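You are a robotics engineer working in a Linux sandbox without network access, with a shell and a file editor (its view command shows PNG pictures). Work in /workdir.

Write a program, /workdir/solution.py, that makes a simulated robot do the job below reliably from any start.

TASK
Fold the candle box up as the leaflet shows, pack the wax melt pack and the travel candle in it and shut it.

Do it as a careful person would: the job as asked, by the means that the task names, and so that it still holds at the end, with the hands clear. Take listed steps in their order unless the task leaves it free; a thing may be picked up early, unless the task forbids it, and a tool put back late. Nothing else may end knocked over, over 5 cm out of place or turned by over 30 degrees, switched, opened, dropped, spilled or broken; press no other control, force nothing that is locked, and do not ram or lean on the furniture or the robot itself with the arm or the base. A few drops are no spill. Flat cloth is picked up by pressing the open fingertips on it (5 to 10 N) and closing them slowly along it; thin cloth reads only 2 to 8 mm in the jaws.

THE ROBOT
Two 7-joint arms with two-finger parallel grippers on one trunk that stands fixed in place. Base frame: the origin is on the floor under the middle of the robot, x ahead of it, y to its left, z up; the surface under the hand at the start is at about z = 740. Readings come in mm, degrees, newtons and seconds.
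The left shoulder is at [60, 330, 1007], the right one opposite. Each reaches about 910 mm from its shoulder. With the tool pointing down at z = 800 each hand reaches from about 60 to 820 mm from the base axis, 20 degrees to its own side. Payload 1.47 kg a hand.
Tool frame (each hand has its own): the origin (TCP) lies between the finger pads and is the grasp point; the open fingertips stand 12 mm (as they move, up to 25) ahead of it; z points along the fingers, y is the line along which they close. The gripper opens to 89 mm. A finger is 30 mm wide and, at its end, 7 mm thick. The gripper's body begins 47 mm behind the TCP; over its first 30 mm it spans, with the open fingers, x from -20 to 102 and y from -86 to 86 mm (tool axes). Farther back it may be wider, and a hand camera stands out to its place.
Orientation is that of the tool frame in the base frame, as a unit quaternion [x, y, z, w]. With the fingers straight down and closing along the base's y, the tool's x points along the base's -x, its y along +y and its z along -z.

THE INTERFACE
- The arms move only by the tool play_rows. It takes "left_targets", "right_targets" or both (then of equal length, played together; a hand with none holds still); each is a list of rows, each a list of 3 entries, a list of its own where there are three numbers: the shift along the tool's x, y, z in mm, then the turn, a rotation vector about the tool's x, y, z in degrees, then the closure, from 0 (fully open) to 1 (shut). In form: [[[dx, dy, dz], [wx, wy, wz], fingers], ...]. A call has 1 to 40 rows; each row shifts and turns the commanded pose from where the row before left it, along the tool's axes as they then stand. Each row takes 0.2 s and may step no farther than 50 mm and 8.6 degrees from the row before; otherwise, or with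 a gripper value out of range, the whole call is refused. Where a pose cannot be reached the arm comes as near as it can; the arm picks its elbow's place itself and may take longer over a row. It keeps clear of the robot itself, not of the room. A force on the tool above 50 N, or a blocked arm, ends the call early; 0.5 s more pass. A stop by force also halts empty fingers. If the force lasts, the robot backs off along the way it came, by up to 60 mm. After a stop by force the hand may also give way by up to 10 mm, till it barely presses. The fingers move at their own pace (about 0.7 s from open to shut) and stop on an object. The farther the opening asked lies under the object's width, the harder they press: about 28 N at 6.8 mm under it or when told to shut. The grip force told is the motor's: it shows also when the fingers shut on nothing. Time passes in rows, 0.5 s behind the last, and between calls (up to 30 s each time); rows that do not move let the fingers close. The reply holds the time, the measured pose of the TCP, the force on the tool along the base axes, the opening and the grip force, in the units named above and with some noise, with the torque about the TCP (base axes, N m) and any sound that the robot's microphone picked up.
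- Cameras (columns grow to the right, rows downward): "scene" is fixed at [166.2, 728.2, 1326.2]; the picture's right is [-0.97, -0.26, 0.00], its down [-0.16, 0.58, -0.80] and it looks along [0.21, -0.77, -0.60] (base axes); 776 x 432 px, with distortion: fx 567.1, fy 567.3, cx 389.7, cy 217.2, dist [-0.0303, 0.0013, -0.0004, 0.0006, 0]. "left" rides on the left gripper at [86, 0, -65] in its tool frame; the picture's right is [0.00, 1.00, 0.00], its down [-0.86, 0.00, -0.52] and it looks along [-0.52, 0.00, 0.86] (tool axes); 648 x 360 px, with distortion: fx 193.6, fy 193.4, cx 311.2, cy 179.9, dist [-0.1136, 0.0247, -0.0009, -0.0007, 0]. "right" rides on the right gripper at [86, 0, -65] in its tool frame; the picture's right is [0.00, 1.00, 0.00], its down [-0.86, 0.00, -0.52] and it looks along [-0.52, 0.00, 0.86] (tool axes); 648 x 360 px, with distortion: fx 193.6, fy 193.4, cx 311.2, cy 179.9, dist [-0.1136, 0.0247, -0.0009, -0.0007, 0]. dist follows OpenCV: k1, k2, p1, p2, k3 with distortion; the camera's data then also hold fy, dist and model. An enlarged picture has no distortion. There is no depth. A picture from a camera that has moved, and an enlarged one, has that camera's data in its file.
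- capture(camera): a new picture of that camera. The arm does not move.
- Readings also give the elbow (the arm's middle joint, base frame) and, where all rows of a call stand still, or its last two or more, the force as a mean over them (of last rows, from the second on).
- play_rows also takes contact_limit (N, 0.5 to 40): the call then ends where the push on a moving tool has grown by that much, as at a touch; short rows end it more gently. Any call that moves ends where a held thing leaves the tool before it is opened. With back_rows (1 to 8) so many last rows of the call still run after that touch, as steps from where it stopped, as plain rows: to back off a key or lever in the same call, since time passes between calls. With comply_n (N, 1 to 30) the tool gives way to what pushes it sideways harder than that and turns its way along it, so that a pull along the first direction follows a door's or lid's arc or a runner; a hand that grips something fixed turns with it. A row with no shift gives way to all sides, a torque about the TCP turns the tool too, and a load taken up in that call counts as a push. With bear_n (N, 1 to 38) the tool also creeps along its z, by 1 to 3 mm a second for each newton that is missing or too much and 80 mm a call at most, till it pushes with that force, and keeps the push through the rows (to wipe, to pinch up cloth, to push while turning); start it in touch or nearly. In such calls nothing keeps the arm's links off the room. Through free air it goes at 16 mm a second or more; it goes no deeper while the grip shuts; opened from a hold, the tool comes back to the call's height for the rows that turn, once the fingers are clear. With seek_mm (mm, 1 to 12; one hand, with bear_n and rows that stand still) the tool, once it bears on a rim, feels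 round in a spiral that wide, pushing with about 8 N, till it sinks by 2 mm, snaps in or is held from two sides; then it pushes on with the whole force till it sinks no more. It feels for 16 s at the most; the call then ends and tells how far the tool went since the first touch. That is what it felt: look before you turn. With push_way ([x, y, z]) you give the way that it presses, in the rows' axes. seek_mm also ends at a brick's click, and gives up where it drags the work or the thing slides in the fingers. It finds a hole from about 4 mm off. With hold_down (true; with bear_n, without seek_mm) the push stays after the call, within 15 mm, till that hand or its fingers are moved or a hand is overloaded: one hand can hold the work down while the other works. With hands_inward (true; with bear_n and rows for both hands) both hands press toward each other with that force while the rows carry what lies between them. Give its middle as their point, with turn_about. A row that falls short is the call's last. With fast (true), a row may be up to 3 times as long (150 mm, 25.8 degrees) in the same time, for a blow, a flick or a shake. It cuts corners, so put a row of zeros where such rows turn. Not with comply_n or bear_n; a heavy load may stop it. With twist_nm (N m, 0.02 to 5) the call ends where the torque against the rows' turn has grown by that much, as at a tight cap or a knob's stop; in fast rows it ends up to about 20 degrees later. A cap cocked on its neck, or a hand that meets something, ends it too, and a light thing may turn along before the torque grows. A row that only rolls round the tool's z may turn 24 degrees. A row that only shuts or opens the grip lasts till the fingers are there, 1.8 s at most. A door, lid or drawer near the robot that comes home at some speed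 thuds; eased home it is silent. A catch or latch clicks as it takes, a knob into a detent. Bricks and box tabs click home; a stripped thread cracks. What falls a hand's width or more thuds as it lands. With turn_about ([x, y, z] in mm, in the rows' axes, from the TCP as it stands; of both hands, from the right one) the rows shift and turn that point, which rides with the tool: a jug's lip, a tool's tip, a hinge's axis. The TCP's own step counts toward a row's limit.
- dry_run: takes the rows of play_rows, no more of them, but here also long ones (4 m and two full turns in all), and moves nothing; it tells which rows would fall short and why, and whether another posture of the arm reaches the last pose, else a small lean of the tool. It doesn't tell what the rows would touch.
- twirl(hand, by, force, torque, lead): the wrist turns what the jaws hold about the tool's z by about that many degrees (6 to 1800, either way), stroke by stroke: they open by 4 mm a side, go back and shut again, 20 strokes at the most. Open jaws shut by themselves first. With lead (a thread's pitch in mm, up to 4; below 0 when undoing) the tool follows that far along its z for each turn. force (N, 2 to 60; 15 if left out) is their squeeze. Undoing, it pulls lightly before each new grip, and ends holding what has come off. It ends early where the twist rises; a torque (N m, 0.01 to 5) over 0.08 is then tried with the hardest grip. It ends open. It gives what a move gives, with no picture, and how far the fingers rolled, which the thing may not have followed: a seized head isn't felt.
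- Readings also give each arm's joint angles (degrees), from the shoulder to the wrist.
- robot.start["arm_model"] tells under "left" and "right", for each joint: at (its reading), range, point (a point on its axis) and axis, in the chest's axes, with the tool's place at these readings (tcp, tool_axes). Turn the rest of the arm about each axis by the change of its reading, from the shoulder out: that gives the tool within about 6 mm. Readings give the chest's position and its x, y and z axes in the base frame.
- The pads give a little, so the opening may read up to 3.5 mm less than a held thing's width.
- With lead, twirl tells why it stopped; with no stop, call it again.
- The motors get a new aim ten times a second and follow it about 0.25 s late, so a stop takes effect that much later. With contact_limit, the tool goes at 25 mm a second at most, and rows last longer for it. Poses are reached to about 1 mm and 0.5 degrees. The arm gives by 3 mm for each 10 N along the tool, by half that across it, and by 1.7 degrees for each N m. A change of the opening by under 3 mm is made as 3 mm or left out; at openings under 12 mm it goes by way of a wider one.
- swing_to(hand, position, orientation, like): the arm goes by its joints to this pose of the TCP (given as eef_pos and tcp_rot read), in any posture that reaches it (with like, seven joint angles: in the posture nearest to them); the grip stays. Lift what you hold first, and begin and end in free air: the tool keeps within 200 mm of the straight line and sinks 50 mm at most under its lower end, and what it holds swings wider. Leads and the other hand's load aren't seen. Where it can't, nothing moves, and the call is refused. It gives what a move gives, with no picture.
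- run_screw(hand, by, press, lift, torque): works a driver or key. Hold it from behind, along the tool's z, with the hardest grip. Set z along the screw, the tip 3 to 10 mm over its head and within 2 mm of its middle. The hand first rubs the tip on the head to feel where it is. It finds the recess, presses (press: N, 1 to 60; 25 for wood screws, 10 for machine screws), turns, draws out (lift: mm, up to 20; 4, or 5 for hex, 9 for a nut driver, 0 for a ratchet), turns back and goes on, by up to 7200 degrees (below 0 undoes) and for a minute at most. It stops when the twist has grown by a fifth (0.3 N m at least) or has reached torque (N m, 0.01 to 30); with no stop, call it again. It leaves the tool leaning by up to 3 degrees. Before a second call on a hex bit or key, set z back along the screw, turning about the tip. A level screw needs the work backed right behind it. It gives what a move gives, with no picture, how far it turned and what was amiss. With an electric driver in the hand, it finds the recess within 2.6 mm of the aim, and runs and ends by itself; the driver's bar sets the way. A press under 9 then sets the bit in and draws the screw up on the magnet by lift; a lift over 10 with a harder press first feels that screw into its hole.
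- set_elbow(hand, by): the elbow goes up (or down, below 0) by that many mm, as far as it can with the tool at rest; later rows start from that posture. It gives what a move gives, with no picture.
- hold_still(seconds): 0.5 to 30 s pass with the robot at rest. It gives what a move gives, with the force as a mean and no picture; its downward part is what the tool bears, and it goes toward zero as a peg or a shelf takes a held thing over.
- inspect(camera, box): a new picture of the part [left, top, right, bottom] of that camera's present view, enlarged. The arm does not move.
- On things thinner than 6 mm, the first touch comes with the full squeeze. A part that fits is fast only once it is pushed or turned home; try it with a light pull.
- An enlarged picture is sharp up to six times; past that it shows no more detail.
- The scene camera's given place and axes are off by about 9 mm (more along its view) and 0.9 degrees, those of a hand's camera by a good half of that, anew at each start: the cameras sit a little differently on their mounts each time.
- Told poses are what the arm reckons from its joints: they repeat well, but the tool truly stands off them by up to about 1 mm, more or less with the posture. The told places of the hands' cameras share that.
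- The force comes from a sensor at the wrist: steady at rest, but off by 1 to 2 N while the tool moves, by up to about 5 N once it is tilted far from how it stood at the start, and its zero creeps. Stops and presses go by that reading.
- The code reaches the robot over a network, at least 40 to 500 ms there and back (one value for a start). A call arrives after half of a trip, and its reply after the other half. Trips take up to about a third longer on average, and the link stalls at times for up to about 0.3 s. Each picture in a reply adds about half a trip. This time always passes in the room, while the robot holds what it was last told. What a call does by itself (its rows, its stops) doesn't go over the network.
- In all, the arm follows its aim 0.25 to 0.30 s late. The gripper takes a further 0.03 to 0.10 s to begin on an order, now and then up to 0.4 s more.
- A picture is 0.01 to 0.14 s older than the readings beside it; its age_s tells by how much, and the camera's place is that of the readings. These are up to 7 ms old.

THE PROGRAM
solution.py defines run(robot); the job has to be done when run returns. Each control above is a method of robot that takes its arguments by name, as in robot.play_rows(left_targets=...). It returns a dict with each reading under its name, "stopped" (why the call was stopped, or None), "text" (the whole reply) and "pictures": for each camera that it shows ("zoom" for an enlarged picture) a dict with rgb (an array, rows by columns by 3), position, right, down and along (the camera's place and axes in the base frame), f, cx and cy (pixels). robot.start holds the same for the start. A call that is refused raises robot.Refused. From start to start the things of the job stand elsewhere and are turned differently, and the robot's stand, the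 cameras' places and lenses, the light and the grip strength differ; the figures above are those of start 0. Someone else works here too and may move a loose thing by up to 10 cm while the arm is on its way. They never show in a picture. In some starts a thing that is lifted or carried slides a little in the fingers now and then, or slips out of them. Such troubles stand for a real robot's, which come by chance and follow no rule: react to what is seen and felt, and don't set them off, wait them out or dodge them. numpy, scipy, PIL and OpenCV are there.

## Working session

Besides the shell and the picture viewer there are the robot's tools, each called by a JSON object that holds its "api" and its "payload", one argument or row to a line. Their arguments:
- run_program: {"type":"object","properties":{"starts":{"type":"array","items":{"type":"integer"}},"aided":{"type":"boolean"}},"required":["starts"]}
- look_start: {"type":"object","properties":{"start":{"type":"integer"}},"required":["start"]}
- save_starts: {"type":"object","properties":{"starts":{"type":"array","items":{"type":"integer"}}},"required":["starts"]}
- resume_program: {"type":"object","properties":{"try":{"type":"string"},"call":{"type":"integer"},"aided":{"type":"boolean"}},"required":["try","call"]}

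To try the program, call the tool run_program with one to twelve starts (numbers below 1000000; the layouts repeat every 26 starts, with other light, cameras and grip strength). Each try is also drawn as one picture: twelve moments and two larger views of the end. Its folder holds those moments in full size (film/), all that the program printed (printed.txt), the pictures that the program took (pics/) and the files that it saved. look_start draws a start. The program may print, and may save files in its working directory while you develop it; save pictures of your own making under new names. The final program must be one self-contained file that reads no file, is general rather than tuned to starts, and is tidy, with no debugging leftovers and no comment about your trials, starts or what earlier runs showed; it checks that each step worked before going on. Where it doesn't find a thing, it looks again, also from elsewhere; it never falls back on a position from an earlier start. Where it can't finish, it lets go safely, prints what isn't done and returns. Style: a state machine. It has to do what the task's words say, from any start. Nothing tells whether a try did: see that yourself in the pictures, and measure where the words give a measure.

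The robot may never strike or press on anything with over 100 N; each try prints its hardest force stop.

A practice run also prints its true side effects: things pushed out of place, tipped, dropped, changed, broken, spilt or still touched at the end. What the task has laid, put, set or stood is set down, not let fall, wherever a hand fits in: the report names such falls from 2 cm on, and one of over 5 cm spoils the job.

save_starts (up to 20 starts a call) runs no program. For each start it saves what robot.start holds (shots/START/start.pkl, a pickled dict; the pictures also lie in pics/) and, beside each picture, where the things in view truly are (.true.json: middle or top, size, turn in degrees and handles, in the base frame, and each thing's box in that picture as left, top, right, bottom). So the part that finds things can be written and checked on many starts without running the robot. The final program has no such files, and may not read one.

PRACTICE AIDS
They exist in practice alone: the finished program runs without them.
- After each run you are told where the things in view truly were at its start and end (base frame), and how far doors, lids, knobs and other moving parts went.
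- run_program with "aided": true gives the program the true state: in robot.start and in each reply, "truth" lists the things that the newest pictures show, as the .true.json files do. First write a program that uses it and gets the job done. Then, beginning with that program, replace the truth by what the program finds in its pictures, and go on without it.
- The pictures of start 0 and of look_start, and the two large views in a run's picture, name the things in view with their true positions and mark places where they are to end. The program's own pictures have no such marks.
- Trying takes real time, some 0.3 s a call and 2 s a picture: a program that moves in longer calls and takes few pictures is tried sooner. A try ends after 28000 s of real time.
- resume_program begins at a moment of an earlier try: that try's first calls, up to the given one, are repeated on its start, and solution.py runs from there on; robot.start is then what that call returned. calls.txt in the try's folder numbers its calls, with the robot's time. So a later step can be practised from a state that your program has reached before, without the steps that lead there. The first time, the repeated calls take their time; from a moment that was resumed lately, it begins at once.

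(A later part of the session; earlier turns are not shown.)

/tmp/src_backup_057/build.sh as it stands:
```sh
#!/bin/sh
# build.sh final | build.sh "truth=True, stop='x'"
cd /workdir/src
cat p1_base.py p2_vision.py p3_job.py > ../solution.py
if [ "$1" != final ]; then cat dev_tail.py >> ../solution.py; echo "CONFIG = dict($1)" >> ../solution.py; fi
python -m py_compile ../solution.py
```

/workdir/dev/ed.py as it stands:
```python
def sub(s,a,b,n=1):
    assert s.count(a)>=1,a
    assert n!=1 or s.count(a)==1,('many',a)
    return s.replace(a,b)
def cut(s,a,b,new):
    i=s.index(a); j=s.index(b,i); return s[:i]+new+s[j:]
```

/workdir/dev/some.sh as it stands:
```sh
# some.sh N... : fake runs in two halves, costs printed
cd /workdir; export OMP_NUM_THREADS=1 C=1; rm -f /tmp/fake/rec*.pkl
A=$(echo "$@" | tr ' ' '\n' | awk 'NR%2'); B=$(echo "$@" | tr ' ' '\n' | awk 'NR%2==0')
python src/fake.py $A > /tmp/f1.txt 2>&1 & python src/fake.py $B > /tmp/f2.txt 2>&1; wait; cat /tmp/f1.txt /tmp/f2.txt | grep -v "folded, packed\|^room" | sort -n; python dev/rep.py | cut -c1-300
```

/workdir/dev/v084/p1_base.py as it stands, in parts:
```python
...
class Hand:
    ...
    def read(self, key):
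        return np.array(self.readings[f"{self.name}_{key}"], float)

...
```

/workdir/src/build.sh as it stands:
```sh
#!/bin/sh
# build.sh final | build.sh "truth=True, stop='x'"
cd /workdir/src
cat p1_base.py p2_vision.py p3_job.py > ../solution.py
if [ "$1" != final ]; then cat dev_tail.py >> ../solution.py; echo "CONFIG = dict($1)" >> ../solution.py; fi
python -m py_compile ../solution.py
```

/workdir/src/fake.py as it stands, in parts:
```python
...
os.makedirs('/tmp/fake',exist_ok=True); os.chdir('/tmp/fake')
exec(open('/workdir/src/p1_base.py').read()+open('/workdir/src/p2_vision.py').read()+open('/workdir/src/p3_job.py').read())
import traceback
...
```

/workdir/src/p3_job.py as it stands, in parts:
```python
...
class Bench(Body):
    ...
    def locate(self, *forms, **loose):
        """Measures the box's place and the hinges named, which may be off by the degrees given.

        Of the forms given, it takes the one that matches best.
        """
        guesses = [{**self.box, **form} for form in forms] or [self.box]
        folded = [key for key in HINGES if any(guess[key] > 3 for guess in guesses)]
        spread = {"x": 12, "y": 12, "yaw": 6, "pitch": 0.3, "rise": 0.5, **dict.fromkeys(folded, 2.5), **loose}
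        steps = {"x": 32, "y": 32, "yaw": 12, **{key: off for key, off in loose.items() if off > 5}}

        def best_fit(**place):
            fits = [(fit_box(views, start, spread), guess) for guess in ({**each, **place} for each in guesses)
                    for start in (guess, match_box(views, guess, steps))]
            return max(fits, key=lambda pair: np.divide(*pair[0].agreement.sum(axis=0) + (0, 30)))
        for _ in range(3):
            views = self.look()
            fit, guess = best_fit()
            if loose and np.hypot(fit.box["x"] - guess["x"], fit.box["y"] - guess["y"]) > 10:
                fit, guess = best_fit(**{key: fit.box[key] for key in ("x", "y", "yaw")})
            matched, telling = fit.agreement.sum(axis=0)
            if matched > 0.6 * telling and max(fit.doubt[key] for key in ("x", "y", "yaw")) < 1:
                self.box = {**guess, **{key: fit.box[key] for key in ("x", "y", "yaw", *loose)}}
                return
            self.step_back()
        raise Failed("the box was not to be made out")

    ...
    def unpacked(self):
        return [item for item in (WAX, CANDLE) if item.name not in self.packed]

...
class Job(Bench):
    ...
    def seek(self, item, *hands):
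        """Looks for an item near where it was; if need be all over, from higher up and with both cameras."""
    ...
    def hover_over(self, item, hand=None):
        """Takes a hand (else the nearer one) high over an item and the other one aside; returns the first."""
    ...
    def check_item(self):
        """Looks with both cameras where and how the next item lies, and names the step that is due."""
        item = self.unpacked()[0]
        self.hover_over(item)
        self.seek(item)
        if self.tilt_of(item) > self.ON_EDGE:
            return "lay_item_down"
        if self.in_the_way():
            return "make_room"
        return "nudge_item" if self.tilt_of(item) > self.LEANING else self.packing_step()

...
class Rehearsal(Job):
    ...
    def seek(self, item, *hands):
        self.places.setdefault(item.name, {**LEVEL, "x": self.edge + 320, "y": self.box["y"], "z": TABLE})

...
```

View /tmp/sheet.png

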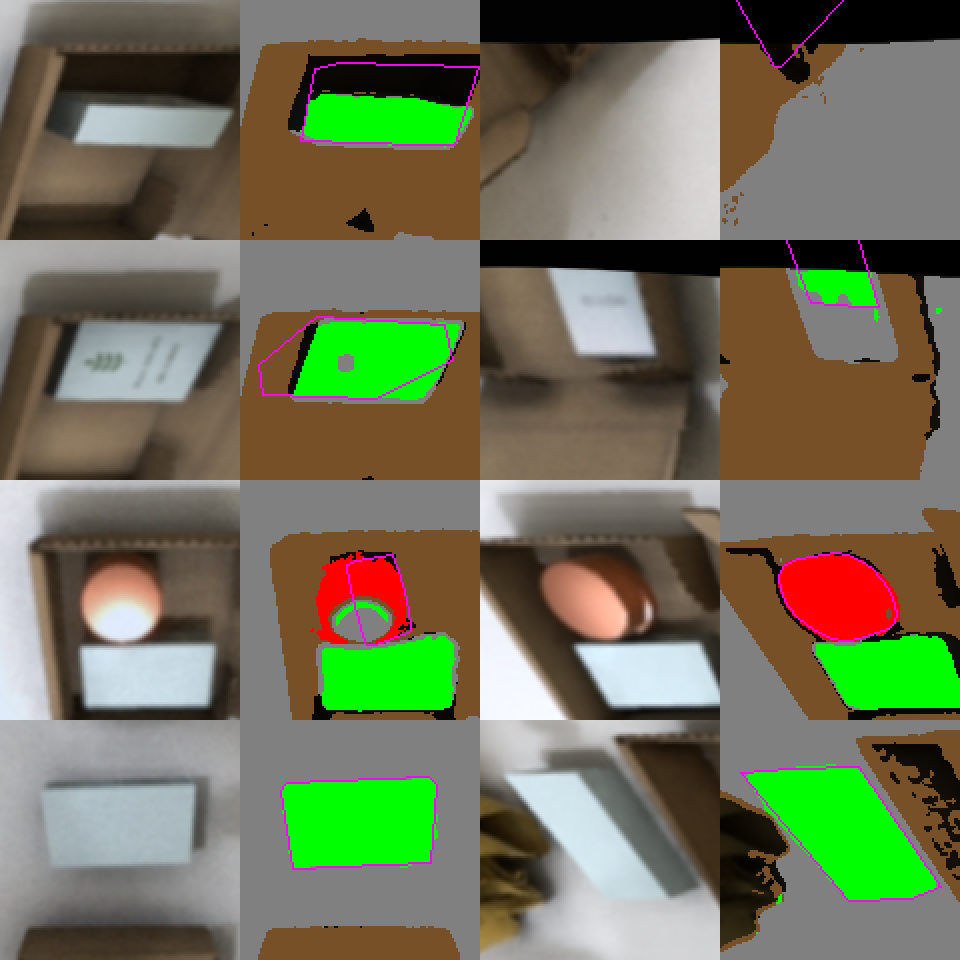

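```bash
cd /workdir; python - <<'EOF'
exec(open('/workdir/dev/ed.py').read())
p='/workdir/src/p3_job.py'; s=open(p).read()
s=sub(s,'''for key in ("x", "y", "yaw")) < 1:''','''for key in ("x", "y", "yaw")) < 2:''')
s=sub(s,'''        item = self.unpacked()[0]
        self.hover_over(item)
        self.seek(item)
''','''        item = self.unpacked()[0]
        for _ in range(2):
            self.hover_over(item)
            self.seek(item)
''')
s=sub(s,'"""Looks with both cameras where and how the next item lies, and names the step that is due."""','"""Looks where the next item lies, then from there how it lies, and names the step that is due."""')
open(p,'w').write(s)
EOF
for d in runs/07[4-9]_* runs/08*; do f=$d/log.txt; [ -f $f ] || f=$d/printed.txt; grep -H -E "FAILED|^[a-z_]+: " $f | grep -v -i "slipped\|travel candle\|wax melt" | sed -E 's/runs.//; s/.(log|printed).txt//' | cut -c1-120 | uniq -c; done; echo; for d in runs/07[4-9]_* runs/08*; do f=$d/log.txt; [ -f $f ] && { a=$(grep -c "^== fold_front_wall" $f); b=$(grep -c "^== tuck_flap" $f); c=$(grep -c "^== tuck_wings" $f); e=$(grep -c "^== raise_lid" $f); [ $a -gt 1 -o $b -gt 1 -o $c -gt 1 -o $e -gt 0 ] && echo "$(basename $d) wall$a flap$b wings$c raise$e"; }; done; ls -d runs/07[4-9]_* runs/08* | wc -l
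```

```text
      1 076_start103:FAILED the box was not to be made out
      1 076_start106:FAILED the box was not to be made out
      1 076_start108:FAILED the box was not to be made out
      1 076_start129:FAILED the box was not to be made out
      1 076_start56:FAILED the box was not to be made out
      1 076_start77:FAILED the box was not to be made out
      1 076_start80:FAILED the box was not to be made out
      1 076_start82:FAILED the box was not to be made out
      3 077_start221:fold_front_wall: the box was not to be made out.
      1 077_start222:pack_candle: the box was not to be made out.
      2 077_start223:free_blank: the cloth did not come off the blank.
      1 082_start325:FAILED stopped in row 4 (left hand): the force on the tool passed its limit at 54 N (the readings are from 
      1 082_start325:FAILED the box was not to be made out
      1 082_start77:FAILED stopped in row 10 (left hand): the force on the tool passed its limit at 50 N (the readings are from 
      1 082_start77:FAILED stopped in row 3 (right hand): the arm was blocked (forearm on something outside); the commanded pose
      1 083_start230:fold_front_ears: a pose was out of reach.
      1 084_start1:FAILED stopped in row 3 (right hand): the force on the tool passed its limit at 50 N (the readings are from a
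      4 084_start13:FAILED a pose was out of reach
      1 084_start20:FAILED the box was not to be made out
      4 084_start230:FAILED a pose was out of reach
      4 084_start7:FAILED a pose was out of reach
      4 084_start8:FAILED a pose was out of reach
      8 085_start13:FAILED the box was not to be made out
      7 085_start20:FAILED the box was not to be made out
      2 085_start7:FAILED the box was not to be made out

082_start325 wall2 flap0 wings0 raise0
085_start16 wall1 flap3 wings2 raise0
86
```

```bash
cd /workdir; L=runs/082_start325/log.txt; k=$(grep -n "== fold_front_wall" $L | head -1 | cut -d: -f1); sed -n "$k,\$p" $L | cut -c1-210 | head -60
```

```text
== fold_front_wall #133 t277 real651 
#134 t282 L1396 F box[-1 -2 1 -1 0] 
#135 t285 L1396 Fswing box[-1 -2 1 -1 0] 
#136 t287 L1396 F box[-1 -2 1 -1 0] 
#137 t289 L1396 K box[-1 -2 1 -1 0] 
#138 t292 L1396 Kswing box[-1 -2 1 -1 0] 
#139 t293 L1396 K box[-1 -2 1 -1 0] 
 loc19 0.96 [-0.7 1.7 -0.4] 
#142 t296 L1398 K box[0 -2 1 0 0] 
#143 t297 L1399 K w2.9 RS=90 
 loc20 0.93 [-0.5 1.3 -0.4] 
#146 t299 L1407 K w2.9 RS=69 box[5 -1 33 0 21] 
#147 t300 L1409 F w2.9 box[5 -1 33 0 21] 
#148 t302 L1410 F w2.9 box[5 -1 33 0 21] 
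#149 t304 L1411 FK F[0.6 3.2 0.6]@[19 -144 6] K[0.1 -3.2 -0.7]@[70 13 9] w3.2 RS=90 IW=7 WT=9 FW=13 
#150 t305 L1413 K F[0.7 3.3 0.5]@[19 -144 6] K[-4.6 -8 -17.4]@[69 13 9] w3.2 
#151 t310 L1415 F F[0.2 1.3 1.1]@[-34 -74 62] K[-1.5 -3 -12.6]@[68 11 9] w3.2 IW=5 WT=6 LFE=89 FW=88 RFE=89 
#152 t315 L1416 F F[-0.8 3.6 -5.1]@[-34 -37 49] K[-0.5 -2.4 -11.6]@[68 11 9] w3.2 IW=53 WT=32 LFE=98 FW=92 RFE=108 
#153 t319 L1421 F F[-3.6 4.8 -26.2]@[-36 -26 29] K[0.1 -2 -10.6]@[67 11 8] w3.2 IW=97 LFE=93 WT=22 LS=79 RFE=104 
#154 t322 L1424 F F[-1.4 -11.1 -16.3]@[-36 -38 20] K[2.4 3.1 -7.7]@[67 9 8] w3.2 LFE=89 IW=108 WT=36 FW=89 LS=83 RFE=89 box[-3 -5 0 0 0] 
#155 t324 L1426 F F[-0.3 -6.8 -8.5]@[-35 -43 10] K[3.8 5.2 -3.5]@[67 8 8] w3.2 IW=114 WT=50 LS=85 box[-2 -6 1 1 0] 
#156 t329 L1427 Fbear F[-4 -12.3 -0.1]@[-30 -59 6] K[4.6 12.3 -1.7]@[68 3 8] w4.5 IW=121 WT=58 FW=91 LS=87 box[1 -15 1 4 0] 
#157 t331 L1428 Fbear F[-3 -11.9 -5.8]@[-33 -60 4] K[4.4 12.4 -2 ]@[68 3 8] w4.5 box[1 -14 1 4 0] 
#158 t333 L1428 Fbear F[-10.3 -6.3 -33 ]@[-33 -59 2] K[4.8 11.8 -1.5]@[68 3 8] w4.5 IW=118 WT=61 box[0 -14 0 4 0] 
#159 t336 L1428 Fbear F[3.1 -3.7 -32.3]@[-33 -59 3] K[4.2 11.4 -2 ]@[68 4 8] w4.5 box[0 -14 0 4 0] 
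#160 t337 L1428 Fbear F[-1.5 -3.1 -30.8]@[-33 -59 2] K[4.6 11.3 -1.3]@[68 4 8] w4.5 box[0 -14 0 4 0] 
#161 t339 L1428 Fbear F[0.4 -3.9 -34.6]@[-33 -59 2] K[4.3 11.2 -0.9]@[68 4 8] w4.5 box[1 -14 0 4 0] 
#162 t341 L1429 K F[1.5 -4.4 -30.6]@[-33 -59 2] box[1 -15 0 4 0] right hand out of reach, approached as far as the arm can: row 1 (row 1: the arm can't take that pose from this posture; short by 0.0 mm and 3.0 
#163 t343 L1443 K F[-2.5 0.8 -5.5]@[-32 -43 9] K[2.9 -3.4 -0.4]@[65 19 27] w5.1 rq[91 17 -27 137 37 12 107] RS=85 LS=85 IW=110 FW=89 WT=44 BW=-2 box[0 -7 9 11 8] stopped in row 4 (left hand): the force on the t
FAILED stopped in row 4 (left hand): the force on the tool passed its limit at 54 N (the readings are from after the stop); the commanded pose is now the measured one
#164 t344 L1068 F F[-1.4 0.3 -4.7]@[-33 -43 8] K[3.3 -0.5 1.3]@[65 19 27] w5.1 box[0 -8 9 12 8] 
#165 t346 L1069 F w2.9 RS=78 LFE=82 LS=76 IW=71 WT=33 FW=52 RFE=83 box[-1 -10 10 12 8] 
#166 t347 L1070 F w2.9 box[-1 -10 10 12 8] 
#167 t349 L1068 K rq[92 17 -27 138 36 12 107] RS=73 BW=-0 box[-2 -11 1 12 0] 
#168 t350 L1069 K box[-2 -11 1 12 0] 
#169 t352 L1070 K box[-2 -11 1 12 0] 
== check_front_wall #169 t352 real925 
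#170 t353 L1462 K box[-2 -11 1 12 0] 
#171 t354 L1462 F box[-2 -11 1 12 0] 
 loc21 0.94 [-0.6 2.3 -0.1] front 50/52 inner 69/71
== fold_front_wall #173 t354 real932 
#174 t360 L1396 F box[0 -2 1 0 0] 
#175 t363 L1396 K box[0 -2 1 0 0] 
 loc22 0.96 [-0.6 1.7 -0.1] 
#178 t366 L1398 K box[0 -2 1 0 0] 
#179 t367 L1399 K w2.9 RS=90 RFE=87 box[-1 -2 1 0 0] 
 loc23 0.94 [-0.6 0.3 -0.2] 
#182 t368 L1413 K K[-4 -3.4 -16.1]@[69 13 9] w3.2 
#183 t371 L1419 F K[-3.5 -3.4 -15.5]@[69 13 9] w2.9 
#184 t376 L1420 F K[-2.2 -1.6 -12.7]@[68 12 9] w2.9 IW=80 LFE=94 LS=83 WT=37 FW=59 
#185 t380 L1421 F K[-2.2 -2.1 -12.5]@[69 12 9] w2.9 LFE=82 IW=71 LS=76 FW=52 WT=34 
#186 t383 L1424 F K[-1.7 -1.8 -12.1]@[68 12 8] w2.9 IW=75 FW=36 RFE=85 
#187 t384 L1426 F K[-0.6 -0.1 -9 ]@[68 12 8] w2.9 IW=84 FW=30 
#188 t389 L1427 Fbear F[0.5 -5.2 -2.8]@[-32 -115 5] K[0.7 3.3 -8.5]@[68 9 8] w3.2 IW=32 LFE=25 WT=0 FW=-0 RFE=83 LS=73 box[-1 -6 0 1 0] 
#189 t391 L1428 Fbear F[-2.9 -2.2 -8.4]@[-32 -116 3] K[1 3.5 -7.6]@[68 9 8] w3.2 IW=13 box[-1 -6 0 1 0] 
#190 t394 L1428 Fbear F[-10.8 5.4 -34.9]@[-32 -116 2] K[1.7 3.7 -7.4]@[68 9 8] w3.2 IW=3 box[-1 -6 1 1 0] 
#191 t396 L1428 Fbear F[4.6 -10.5 -30.5]@[-32 -117 2] K[1.5 4.3 -6.8]@[68 9 8] w3.2 IW=1 box[-1 -6 0 1 0] 
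#192 t398 L1428 Fbear F[-0.3 -0.5 -31 ]@[-32 -117 2] K[1 4 -7.1]@[68 9 8] w3.2 box[-1 -6 1 1 0] 
#193 t400 L1428 Fbear F[-0.6 -5.9 -31.9]@[-32 -117 2] K[1.3 4.2 -7 ]@[68 9 8] w3.2 box[-1 -6 1 1 0] 
#194 t401 L1428 Fbear F[-0.6 -2.7 -32.9]@[-32 -117 2] K[1.1 3.5 -7.5]@[68 9 8] w3.2 box[-1 -6 1 1 0] 
```

```bash
cd /workdir; awk 'length>120' src/p*.py; FROM=pack_wax STOP=tuck_wings sh dev/some.sh 13 20 | cut -c1-200; sh src/build.sh final; cp solution.py dev/final086.py; mkdir -p dev/good086; cp src/*.py dev/good086/; python -m pyflakes solution.py 2>&1 | head; wc -l solution.py
```

```text
13 ppL0 ppR6* mmR6* mmL2 ppL0 ppR1 ppR2 ppL4 mmR2 mmL9
20 ppL0 ppR29 mmL0 mmR1 ppR5* ppL0 mmL0 mmR0
pack_wax lim 1 7#20(R7:762)
COSTS 832#20(survey R)
2 t 103.60000000000002 swings 1.5
python3.13: No module named pyflakes
1978 solution.py
```

{"api": "run_program", "payload": {
  "starts": [236,238,233,239,240,241,242,243,244,245,246,249]
}}

```text
start 236: the program ran to its end; ended at 348 s after 190 calls; force stops 0; side effects: none; picture: runs/086_start236/film.png
truly, at the start (base frame, mm): candle box middle [404.0, 38.0, 742.0], turned 15.0 degrees; wax melt pack middle [552.0, -231.0, 752.0], turned 91.0 degrees; candle box inside top [404.0, 40.0, 743.0], turned 15.0 degrees; travel candle middle [553.0, 74.0, 754.0], turned -53.0 degrees; candle box right lid wing middle [437.0, 218.0, 743.0], turned to -0.0 degrees (shut 90.0, open 0.0); candle box right back ear middle [468.0, 141.0, 742.0], turned to -0.0 degrees (shut 90.0, open 0.0); candle box lid middle [362.0, 195.0, 743.0], turned to 0.2 degrees (shut 90.0, open 0.0); yellow t-shirt middle [390.0, 336.0, 768.0], its own corners (two of the hem, then the upper outer ends) [[327.0, 354.0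, 742.0], [356.0, 267.0, 741.0], [386.0, 240.0, 741.0], [346.0, 418.0, 741.0]], the middle of its top edge [490.0, 315.0, 742.0], 21% lying open; candle box back wall middle [382.0, 119.0, 742.0], turned to 0.4 degrees (shut 90.0, open 0.0); candle box right side middle [490.0, 61.0, 742.0], turned to -0.0 degrees (shut 90.0, open 0.0); candle box lid flap middle [343.0, 266.0, 744.0], turned to -0.0 degrees (shut 90.0, open 0.0); candle box inner wall middle [438.0, -87.0, 742.0], turned to 0.0 degrees (shut 90.0, open 0.0); towel middle [419.0, -361.0, 759.0], its own corners [[326.0, -364.0, 741.0], [409.0, -405.0, 741.0], [543.0, -382.0, 741.0], [490.0, -356.0, 772.0]], 20% lying open; candle box wall top middle [432.0, -65.0, 742.0], turned to 0.0 degrees (shut 90.0, open 0.0); folded yellow t-shirt middle [670.0, 328.0, 771.0], turned -89.0 degrees; candle box front wall middle [426.0, -43.0, 742.0], turned to 0.1 degrees (shut 90.0, open 0.0)
truly, at the end (base frame, mm): candle box middle [381.0, -24.0, 744.0], turned 23.0 degrees; wax melt pack middle [552.0, -231.0, 752.0], turned 91.0 degrees; candle box inside top [381.0, -22.0, 745.0], turned 23.0 degrees; travel candle middle [553.0, 74.0, 754.0], turned -53.0 degrees; candle box right back ear middle [429.0, 88.0, 746.0], turned to -0.0 degrees (shut 90.0, open 0.0); candle box left front ear middle [348.0, -131.0, 760.0], turned to -0.0 degrees (shut 90.0, open 0.0); candle box inner wall middle [433.0, -142.0, 742.0], turned to 0.3 degrees (shut 90.0, open 0.0); candle box wall top middle [424.0, -121.0, 742.0], turned to 0.6 degrees (shut 90.0, open 0.0); candle box front wall middle [415.0, -100.0, 742.0], turned to 1.5 degrees (shut 90.0, open 0.0); candle box right lid wing middle [388.0, 159.0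, 749.0], turned to -0.1 degrees (shut 90.0, open 0.0); candle box back wall middle [348.0, 53.0, 746.0], turned to 0.1 degrees (shut 90.0, open 0.0); candle box lid middle [317.0, 125.0, 748.0], turned to 0.0 degrees (shut 90.0, open 0.0); candle box right side middle [463.0, 12.0, 744.0], turned to 1.1 degrees (shut 90.0, open 0.0); candle box right front ear middle [496.0, -66.0, 742.0], turned to 1.4 degrees (shut 90.0, open 0.0); candle box left side middle [314.0, -54.0, 763.0], turned to 75.8 degrees (shut 90.0, open 0.0); candle box left back ear middle [280.0, 22.0, 765.0], turned to -1.4 degrees (shut 90.0, open 0.0)
truly, parts that move: candle box right lid wing turns from 90 (shut) to 0 (open) degrees: -0 at the start, -0.1 to -0 on the way, -0.1 at the end; candle box right back ear turns from 90 (shut) to 0 (open) degrees: -0 at the start, -0 to -0 on the way, -0 at the end; candle box lid turns from 90 (shut) to 0 (open) degrees: 0.2 at the start, -1.2 to 5.1 on the way, 0 at the end; candle box back wall turns from 90 (shut) to 0 (open) degrees: 0.4 at the start, -0.9 to 9.4 on the way, 0.1 at the end; candle box right side turns from 90 (shut) to 0 (open) degrees: -0 at the start, -0 to 7.1 on the way, 1.1 at the end; candle box lid flap turns from 90 (shut) to 0 (open) degrees: -0 at the start, -2.9 to 2.4 on the way, -1.2 at the end; candle box inner wall turns from 90 (shut) to 0 (open) degrees: 0 at the start, 0 to 0.3 on the way, 0.3 at the end; candle box wall top turns from 90 (shut) to 0 (open) degrees: 0 at the start, 0 to 0.6 on the way, 0.6 at the end
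free_blank: the cloth did not come off the blank.
free_blank: the box was not to be made out.
free_blank: the cloth did not come off the blank.
free_blank: the cloth did not come off the blank.
Not done: free blank and the steps after it.

start 238: the program ran to its end; ended at 323 s after 180 calls; force stops 0; side effects: none; picture: runs/086_start238/film.png
truly, at the start (base frame, mm): candle box middle [486.0, 121.0, 742.0], turned -2.0 degrees; wax melt pack middle [605.0, -100.0, 752.0], turned 5.0 degrees; candle box inside top [486.0, 123.0, 743.0], turned -2.0 degrees; travel candle middle [623.0, 175.0, 754.0], turned -58.0 degrees; towel middle [469.0, -261.0, 759.0], its own corners [[375.0, -264.0, 741.0], [459.0, -305.0, 741.0], [593.0, -282.0, 741.0], [540.0, -256.0, 772.0]], 20% lying open; candle box inner wall middle [481.0, -8.0, 742.0], turned to 0.0 degrees (shut 90.0, open 0.0); candle box wall top middle [482.0, 14.0, 742.0], turned to 0.0 degrees (shut 90.0, open 0.0); candle box front wall middle [483.0, 37.0, 742.0], turned to 0.1 degrees (shut 90.0, open 0.0); candle box left lid wing middle [412.0, 288.0, 743.0], turned to 0.0 degrees (shut 90.0, open 0.0); candle box left front ear middle [394.0, 39.0, 742.0], turned to 0.0 degrees (shut 90.0, open 0.0); candle box left back ear middle [400.0, 207.0, 742.0], turned to -0.0 degrees (shut 90.0, open 0.0); candle box lid middle [491.0, 283.0, 743.0], turned to 0.2 degrees (shut 90.0, open 0.0); candle box right front ear middle [571.0, 33.0, 742.0], turned to 0.0 degrees (shut 90.0, open 0.0); candle box back wall middle [488.0, 205.0, 742.0], turned to 0.4 degrees (shut 90.0, open 0.0); yellow t-shirt middle [440.0, 436.0, 768.0], its own corners (two of the hem, then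 the upper outer ends) [[377.0, 454.0, 742.0], [406.0, 367.0, 742.0], [435.0, 340.0, 741.0], [396.0, 518.0, 741.0]], the middle of its top edge [540.0, 415.0, 742.0], 20% lying open; candle box left side middle [397.0, 124.0, 742.0], turned to -0.0 degrees (shut 90.0, open 0.0)
truly, at the end (base frame, mm): candle box middle [502.0, 66.0, 742.0], turned -8.0 degrees; wax melt pack middle [616.0, -138.0, 752.0], turned 24.0 degrees; candle box inside top [502.0, 68.0, 744.0], turned -8.0 degrees; travel candle middle [635.0, 176.0, 754.0], turned -53.0 degrees; candle box left back ear middle [439.0, 159.0, 762.0], turned to -0.4 degrees (shut 90.0, open 0.0); candle box wall top middle [487.0, -39.0, 742.0], turned to 0.5 degrees (shut 90.0, open 0.0); candle box inner wall middle [484.0, -62.0, 742.0], turned to 0.3 degrees (shut 90.0, open 0.0); candle box lid middle [525.0, 227.0, 745.0], turned to 0.1 degrees (shut 90.0, open 0.0); candle box front wall middle [490.0, -17.0, 742.0], turned to 1.1 degrees (shut 90.0, open 0.0); candle box back wall middle [514.0, 149.0, 744.0], turned to 0.2 degrees (shut 90.0, open 0.0); candle box left front ear middle [416.0, -8.0, 760.0], turned to 0.3 degrees (shut 90.0, open 0.0); candle box left lid wing middle [447.0, 241.0, 745.0], turned to 1.4 degrees (shut 90.0, open 0.0); candle box right front ear middle [578.0, -30.0, 742.0], turned to 1.4 degrees (shut 90.0, open 0.0); candle box right lid wing middle [603.0, 218.0, 745.0], turned to 0.1 degrees (shut 90.0, open 0.0); candle box lid flap middle [535.0, 300.0, 746.0], turned to -1.2 degrees (shut 90.0, open 0.0); candle box right back ear middle [601.0, 136.0, 744.0], turned to 0.2 degrees (shut 90.0, open 0.0)
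truly, parts that move: candle box inner wall turns from 90 (shut) to 0 (open) degrees: 0 at the start, 0 to 0.3 on the way, 0.3 at the end; candle box wall top turns from 90 (shut) to 0 (open) degrees: 0 at the start, 0 to 0.5 on the way, 0.5 at the end; candle box front wall turns from 90 (shut) to 0 (open) degrees: 0.1 at the start, 0.1 to 4.1 on the way, 1.1 at the end; candle box left lid wing turns from 90 (shut) to 0 (open) degrees: 0 at the start, 0 to 4.1 on the way, 1.4 at the end; candle box left front ear turns from 90 (shut) to 0 (open) degrees: 0 at the start, 0 to 0.6 on the way, 0.3 at the end; candle box left back ear turns from 90 (shut) to 0 (open) degrees: -0 at the start, -0.4 to 0.1 on the way, -0.4 at the end; candle box lid turns from 90 (shut) to 0 (open) degrees: 0.2 at the start, -0.9 to 1.7 on the way, 0.1 at the end; candle box right front ear turns from 90 (shut) to 0 (open) degrees: 0 at the start, 0 to 1.4 on the way, 1.4 at the end
free_blank: the cloth did not come off the blank.
free_blank: the box was not to be made out.
free_blank: the cloth did not come off the blank.
free_blank: the cloth did not come off the blank.
Not done: free blank and the steps after it.

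start 233: the program ran to its end; ended at 21 s after 18 calls; force stops 0; side effects: none; picture: runs/086_start233/film.png
truly, at the start (base frame, mm): candle box middle [381.0, 40.0, 742.0], turned 19.0 degrees; wax melt pack middle [552.0, -136.0, 752.0], turned -45.0 degrees; candle box inside top [381.0, 42.0, 743.0], turned 19.0 degrees; travel candle middle [567.0, 142.0, 754.0], turned -103.0 degrees; box leaflet middle [739.0, -49.0, 873.0], turned -86.0 degrees; pink tray middle [680.0, -423.0, 754.0], turned -90.0 degrees; candle box inner wall middle [424.0, -82.0, 742.0], turned to 0.0 degrees (shut 90.0, open 0.0); candle box right front ear middle [493.0, -11.0, 742.0], turned to -0.0 degrees (shut 90.0, open 0.0); towel middle [419.0, -361.0, 759.0], its own corners [[326.0, -364.0, 741.0], [409.0, -405.0, 741.0], [543.0, -382.0, 741.0], [490.0, -356.0, 772.0]], 20% lying open; candle box right lid wing middle [401.0, 222.0, 743.0], turned to 0.0 degrees (shut 90.0, open 0.0); yellow t-shirt middle [390.0, 336.0, 768.0], its own corners (two of the hem, then the upper outer ends) [[327.0, 354.0, 742.0], [356.0, 266.0, 742.0], [385.0, 240.0, 741.0], [346.0, 418.0, 741.0]], the middle of its top edge [490.0, 315.0, 742.0], 20% lying open; candle box right back ear middle [437.0, 148.0, 742.0], turned to -0.0 degrees (shut 90.0, open 0.0); candle box wall top middle [416.0, -60.0, 742.0], turned to 0.0 degrees (shut 90.0, open 0.0); candle box lid middle [328.0, 193.0, 743.0], turned to 0.2 degrees (shut 90.0, open 0.0); candle box back wall middle [354.0, 119.0, 742.0], turned to 0.4 degrees (shut 90.0, open 0.0); candle box front wall middle [409.0, -39.0, 742.0], turned to 0.0 degrees (shut 90.0, open 0.0)
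truly, at the end (base frame, mm): candle box middle [381.0, 40.0, 742.0], turned 19.0 degrees; wax melt pack middle [552.0, -136.0, 752.0], turned -45.0 degrees; candle box inside top [381.0, 42.0, 743.0], turned 19.0 degrees; travel candle middle [567.0, 142.0, 754.0], turned -103.0 degrees; pink tray middle [680.0, -423.0, 754.0], turned -90.0 degrees; candle box right lid wing middle [401.0, 222.0, 743.0], turned to 0.0 degrees (shut 90.0, open 0.0); yellow t-shirt middle [390.0, 336.0, 768.0], its own corners (two of the hem, then the upper outer ends) [[327.0, 354.0, 742.0], [356.0, 266.0, 742.0], [385.0, 240.0, 741.0], [346.0, 418.0, 741.0]], the middle of its top edge [490.0, 315.0, 742.0], 20% lying open; candle box right back ear middle [437.0, 148.0, 742.0], turned to -0.0 degrees (shut 90.0, open 0.0); candle box lid middle [328.0, 193.0, 743.0], turned to 0.2 degrees (shut 90.0, open 0.0); candle box back wall middle [354.0, 119.0, 742.0], turned to 0.4 degrees (shut 90.0, open 0.0); candle box lid flap middle [303.0, 263.0, 744.0], turned to -0.0 degrees (shut 90.0, open 0.0); candle box right side middle [465.0, 69.0, 742.0], turned to -0.0 degrees (shut 90.0, open 0.0); candle box left lid wing middle [252.0, 170.0, 743.0], turned to -0.0 degrees (shut 90.0, open 0.0); towel middle [419.0, -361.0, 759.0], its own corners [[326.0, -364.0, 741.0], [409.0, -405.0, 741.0], [543.0, -382.0, 741.0], [490.0, -356.0, 772.0]], 20% lying open; candle box left back ear middle [270.0, 90.0, 742.0], turned to -0.0 degrees (shut 90.0, open 0.0); candle box right front ear middle [493.0, -11.0, 742.0], turned to -0.0 degrees (shut 90.0, open 0.0)
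truly, parts that move: candle box inner wall turns from 90 (shut) to 0 (open) degrees: 0 at the start, 0 to 0 on the way, 0 at the end; candle box right front ear turns from 90 (shut) to 0 (open) degrees: -0 at the start, -0 to -0 on the way, -0 at the end; candle box right lid wing turns from 90 (shut) to 0 (open) degrees: 0 at the start, 0 to 0 on the way, 0 at the end; candle box right back ear turns from 90 (shut) to 0 (open) degrees: -0 at the start, -0 to -0 on the way, -0 at the end; candle box wall top turns from 90 (shut) to 0 (open) degrees: 0 at the start, 0 to 0 on the way, 0 at the end; candle box lid turns from 90 (shut) to 0 (open) degrees: 0.2 at the start, 0.2 to 0.2 on the way, 0.2 at the end; candle box back wall turns from 90 (shut) to 0 (open) degrees: 0.4 at the start, 0.4 to 0.4 on the way, 0.4 at the end; candle box front wall turns from 90 (shut) to 0 (open) degrees: 0 at the start, 0 to 0 on the way, 0 at the end
survey: stopped in row 19 (right hand): the arm was blocked (forearm on something outside); the commanded pose is now the measured one.
survey: stopped in row 2 (right hand): the arm was blocked; the commanded pose is now the measured one.
survey: stopped in row 3 (right hand): the arm was blocked (forearm on something outside); the commanded pose is now the measured one.
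survey: stopped in row 2 (right hand): the arm was blocked; the commanded pose is now the measured one.
Not done: survey and the steps after it.

start 239: the program ran to its end; ended at 837 s after 414 calls; force stops 0; side effects: none; picture: runs/086_start239/film.png
truly, at the start (base frame, mm): candle box middle [420.0, 140.0, 742.0], turned -152.0 degrees; wax melt pack middle [593.0, -189.0, 752.0], turned -172.0 degrees; candle box inside top [421.0, 138.0, 744.0], turned -152.0 degrees; travel candle middle [591.0, 170.0, 754.0], turned -70.0 degrees; candle box right lid wing middle [429.0, -43.0, 742.0], turned to 0.0 degrees (shut 90.0, open 0.0); candle box lid flap middle [532.0, -68.0, 742.0], turned to -0.0 degrees (shut 90.0, open 0.0); candle box left front ear middle [457.0, 256.0, 743.0], turned to -0.0 degrees (shut 90.0, open 0.0); candle box lid middle [497.0, -3.0, 742.0], turned to 0.2 degrees (shut 90.0, open 0.0); yellow t-shirt middle [390.0, 386.0, 768.0], its own corners (two of the hem, then the upper outer ends) [[327.0, 404.0, 742.0], [356.0, 317.0, 742.0], [386.0, 291.0, 741.0], [346.0, 468.0, 741.0]], the middle of its top edge [490.0, 365.0, 742.0], 20% lying open; candle box left side middle [498.0, 182.0, 742.0], turned to -0.0 degrees (shut 90.0, open 0.0); candle box wall top middle [369.0, 233.0, 743.0], turned to 0.0 degrees (shut 90.0, open 0.0); candle box right back ear middle [382.0, 25.0, 742.0], turned to 0.3 degrees (shut 90.0, open 0.0); candle box front wall middle [380.0, 213.0, 743.0], turned to 0.2 degrees (shut 90.0, open 0.0); candle box inner wall middle [358.0, 253.0, 743.0], turned to 0.0 degrees (shut 90.0, open 0.0); towel middle [419.0, -311.0, 759.0], its own corners [[326.0, -314.0,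 741.0], [409.0, -355.0, 741.0], [543.0, -332.0, 741.0], [490.0, -306.0, 772.0]], 20% lying open; candle box back wall middle [460.0, 66.0, 742.0], turned to 0.3 degrees (shut 90.0, open 0.0)
truly, at the end (base frame, mm): candle box middle [487.0, 65.0, 741.0], turned -179.0 degrees; candle box inside top [487.0, 63.0, 743.0], turned -179.0 degrees; candle box wall top middle [486.0, 126.0, 781.0], turned to 85.6 degrees (shut 90.0, open 0.0); candle box lid flap middle [486.0, 118.0, 764.0], turned to 85.3 degrees (shut 90.0, open 0.0); candle box inner wall middle [486.0, 122.0, 762.0], turned to 93.4 degrees (shut 90.0, open 0.0); candle box front wall middle [486.0, 129.0, 761.0], turned to 89.2 degrees (shut 90.0, open 0.0); candle box lid middle [487.0, 58.0, 780.0], turned to 94.0 degrees (shut 90.0, open 0.0); candle box right side middle [418.0, 63.0, 761.0], turned to 89.1 degrees (shut 90.0, open 0.0); candle box left lid wing middle [553.0, 62.0, 765.0], turned to 86.9 degrees (shut 90.0, open 0.0); candle box left side middle [557.0, 67.0, 761.0], turned to 89.1 degrees (shut 90.0, open 0.0); candle box back wall middle [489.0, 0.0, 761.0], turned to 86.8 degrees (shut 90.0, open 0.0); candle box left back ear middle [536.0, 5.0, 761.0], turned to 89.2 degrees (shut 90.0, open 0.0); box leaflet middle [745.0, -3.0, 873.0], turned -90.0 degrees; yellow t-shirt middle [380.0, 370.0, 762.0], its own corners (two of the hem, then the upper outer ends) [[318.0, 407.0, 742.0], [344.0, 308.0, 742.0], [372.0, 250.0, 741.0], [348.0, 468.0, 741.0]], the middle of its top edge [487.0, 328.0, 756.0], 23% lying open; towel middle [419.0, -311.0, 759.0], its own corners [[326.0, -314.0, 741.0], [409.0, -355.0, 741.0], [543.0, -332.0, 741.0], [490.0, -306.0, 772.0]],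 20% lying open; folded yellow t-shirt middle [670.0, 378.0, 771.0], turned -89.0 degrees
truly, parts that move: candle box right lid wing turns from 90 (shut) to 0 (open) degrees: 0 at the start, -0.1 to 100.9 on the way, 86.9 at the end; candle box lid flap turns from 90 (shut) to 0 (open) degrees: -0 at the start, -0.1 to 109.6 on the way, 85.3 at the end; candle box left front ear turns from 90 (shut) to 0 (open) degrees: -0 at the start, -0.2 to 141.8 on the way, 89.5 at the end; candle box lid turns from 90 (shut) to 0 (open) degrees: 0.2 at the start, -1.5 to 94 on the way, 94 at the end; candle box left side turns from 90 (shut) to 0 (open) degrees: -0 at the start, -0 to 128 on the way, 89.1 at the end; candle box wall top turns from 90 (shut) to 0 (open) degrees: 0 at the start, -0.1 to 87.3 on the way, 85.6 at the end; candle box right back ear turns from 90 (shut) to 0 (open) degrees: 0.3 at the start, -0.1 to 142.6 on the way, 89.2 at the end; candle box front wall turns from 90 (shut) to 0 (open) degrees: 0.2 at the start, -0.8 to 91.6 on the way, 89.2 at the end
free_blank: the box was not to be made out.
free_blank: the box was not to be made out.
The box is folded, packed and shut.

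start 240: the program ran to its end; ended at 669 s after 367 calls; force stops 0; side effects: none; picture: runs/086_start240/film.png
truly, at the start (base frame, mm): candle box middle [455.0, -68.0, 741.0], turned 144.0 degrees; wax melt pack middle [618.0, -197.0, 752.0], turned 29.0 degrees; candle box inside top [454.0, -69.0, 743.0], turned 144.0 degrees; travel candle middle [613.0, 71.0, 754.0], turned -90.0 degrees; yellow t-shirt middle [440.0, 286.0, 768.0], its own corners (two of the hem, then the upper outer ends) [[377.0, 304.0, 742.0], [406.0, 217.0, 742.0], [436.0, 190.0, 741.0], [396.0, 368.0, 741.0]], the middle of its top edge [540.0, 265.0, 742.0], 20% lying open; candle box left lid wing middle [422.0, -248.0, 741.0], turned to 0.0 degrees (shut 90.0, open 0.0); candle box left back ear middle [478.0, -187.0, 741.0], turned to 0.0 degrees (shut 90.0, open 0.0); candle box right front ear middle [434.0, 53.0, 741.0], turned to -0.0 degrees (shut 90.0, open 0.0); candle box lid middle [360.0, -199.0, 741.0], turned to -0.0 degrees (shut 90.0, open 0.0); towel middle [469.0, -411.0, 759.0], its own corners [[376.0, -414.0, 741.0], [459.0, -455.0, 741.0], [593.0, -432.0, 741.0], [540.0, -406.0, 772.0]], 20% lying open; candle box lid flap middle [317.0, -259.0, 741.0], turned to 0.0 degrees (shut 90.0, open 0.0); candle box back wall middle [406.0, -136.0, 741.0], turned to -0.0 degrees (shut 90.0, open 0.0); candle box inner wall middle [531.0, 37.0, 741.0], turned to 0.0 degrees (shut 90.0, open 0.0); candle box wall top middle [518.0, 18.0, 741.0], turned to 0.0 degrees (shut 90.0, open 0.0); candle box left side middle [527.0, -120.0, 741.0], turned to -0.0 degrees (shut 90.0, open 0.0); candle box front wall middle [505.0, 0.0, 741.0],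 turned to -0.0 degrees (shut 90.0, open 0.0)
truly, at the end (base frame, mm): candle box middle [485.0, -38.0, 741.0], turned 179.0 degrees; candle box inside top [485.0, -40.0, 743.0], turned 179.0 degrees; candle box wall top middle [485.0, 23.0, 781.0], turned to 85.7 degrees (shut 90.0, open 0.0); candle box lid flap middle [485.0, 15.0, 764.0], turned to 85.4 degrees (shut 90.0, open 0.0); candle box inner wall middle [485.0, 19.0, 762.0], turned to 93.2 degrees (shut 90.0, open 0.0); candle box front wall middle [485.0, 26.0, 761.0], turned to 89.2 degrees (shut 90.0, open 0.0); candle box lid middle [484.0, -45.0, 780.0], turned to 93.9 degrees (shut 90.0, open 0.0); candle box right lid wing middle [419.0, -42.0, 765.0], turned to 86.9 degrees (shut 90.0, open 0.0); candle box right side middle [415.0, -37.0, 761.0], turned to 89.1 degrees (shut 90.0, open 0.0); candle box left lid wing middle [550.0, -43.0, 765.0], turned to 86.9 degrees (shut 90.0, open 0.0); candle box left side middle [554.0, -39.0, 761.0], turned to 89.1 degrees (shut 90.0, open 0.0); candle box back wall middle [484.0, -103.0, 761.0], turned to 86.8 degrees (shut 90.0, open 0.0); candle box left back ear middle [531.0, -99.0, 761.0], turned to 89.2 degrees (shut 90.0, open 0.0); box leaflet middle [787.0, -95.0, 873.0], turned -94.0 degrees; yellow t-shirt middle [440.0, 286.0, 768.0], its own corners (two of the hem, then the upper outer ends) [[377.0, 304.0, 742.0], [406.0, 217.0, 742.0], [436.0, 190.0, 741.0], [396.0, 368.0, 741.0]], the middle of its top edge [540.0, 265.0, 742.0], 20% lying open; towel middle [469.0, -411.0, 759.0], its own corners [[376.0, -414.0, 741.0], [459.0, -455.0, 741.0], [593.0, -432.0, 741.0], [540.0, -406.0, 772.0]], 20% lying open
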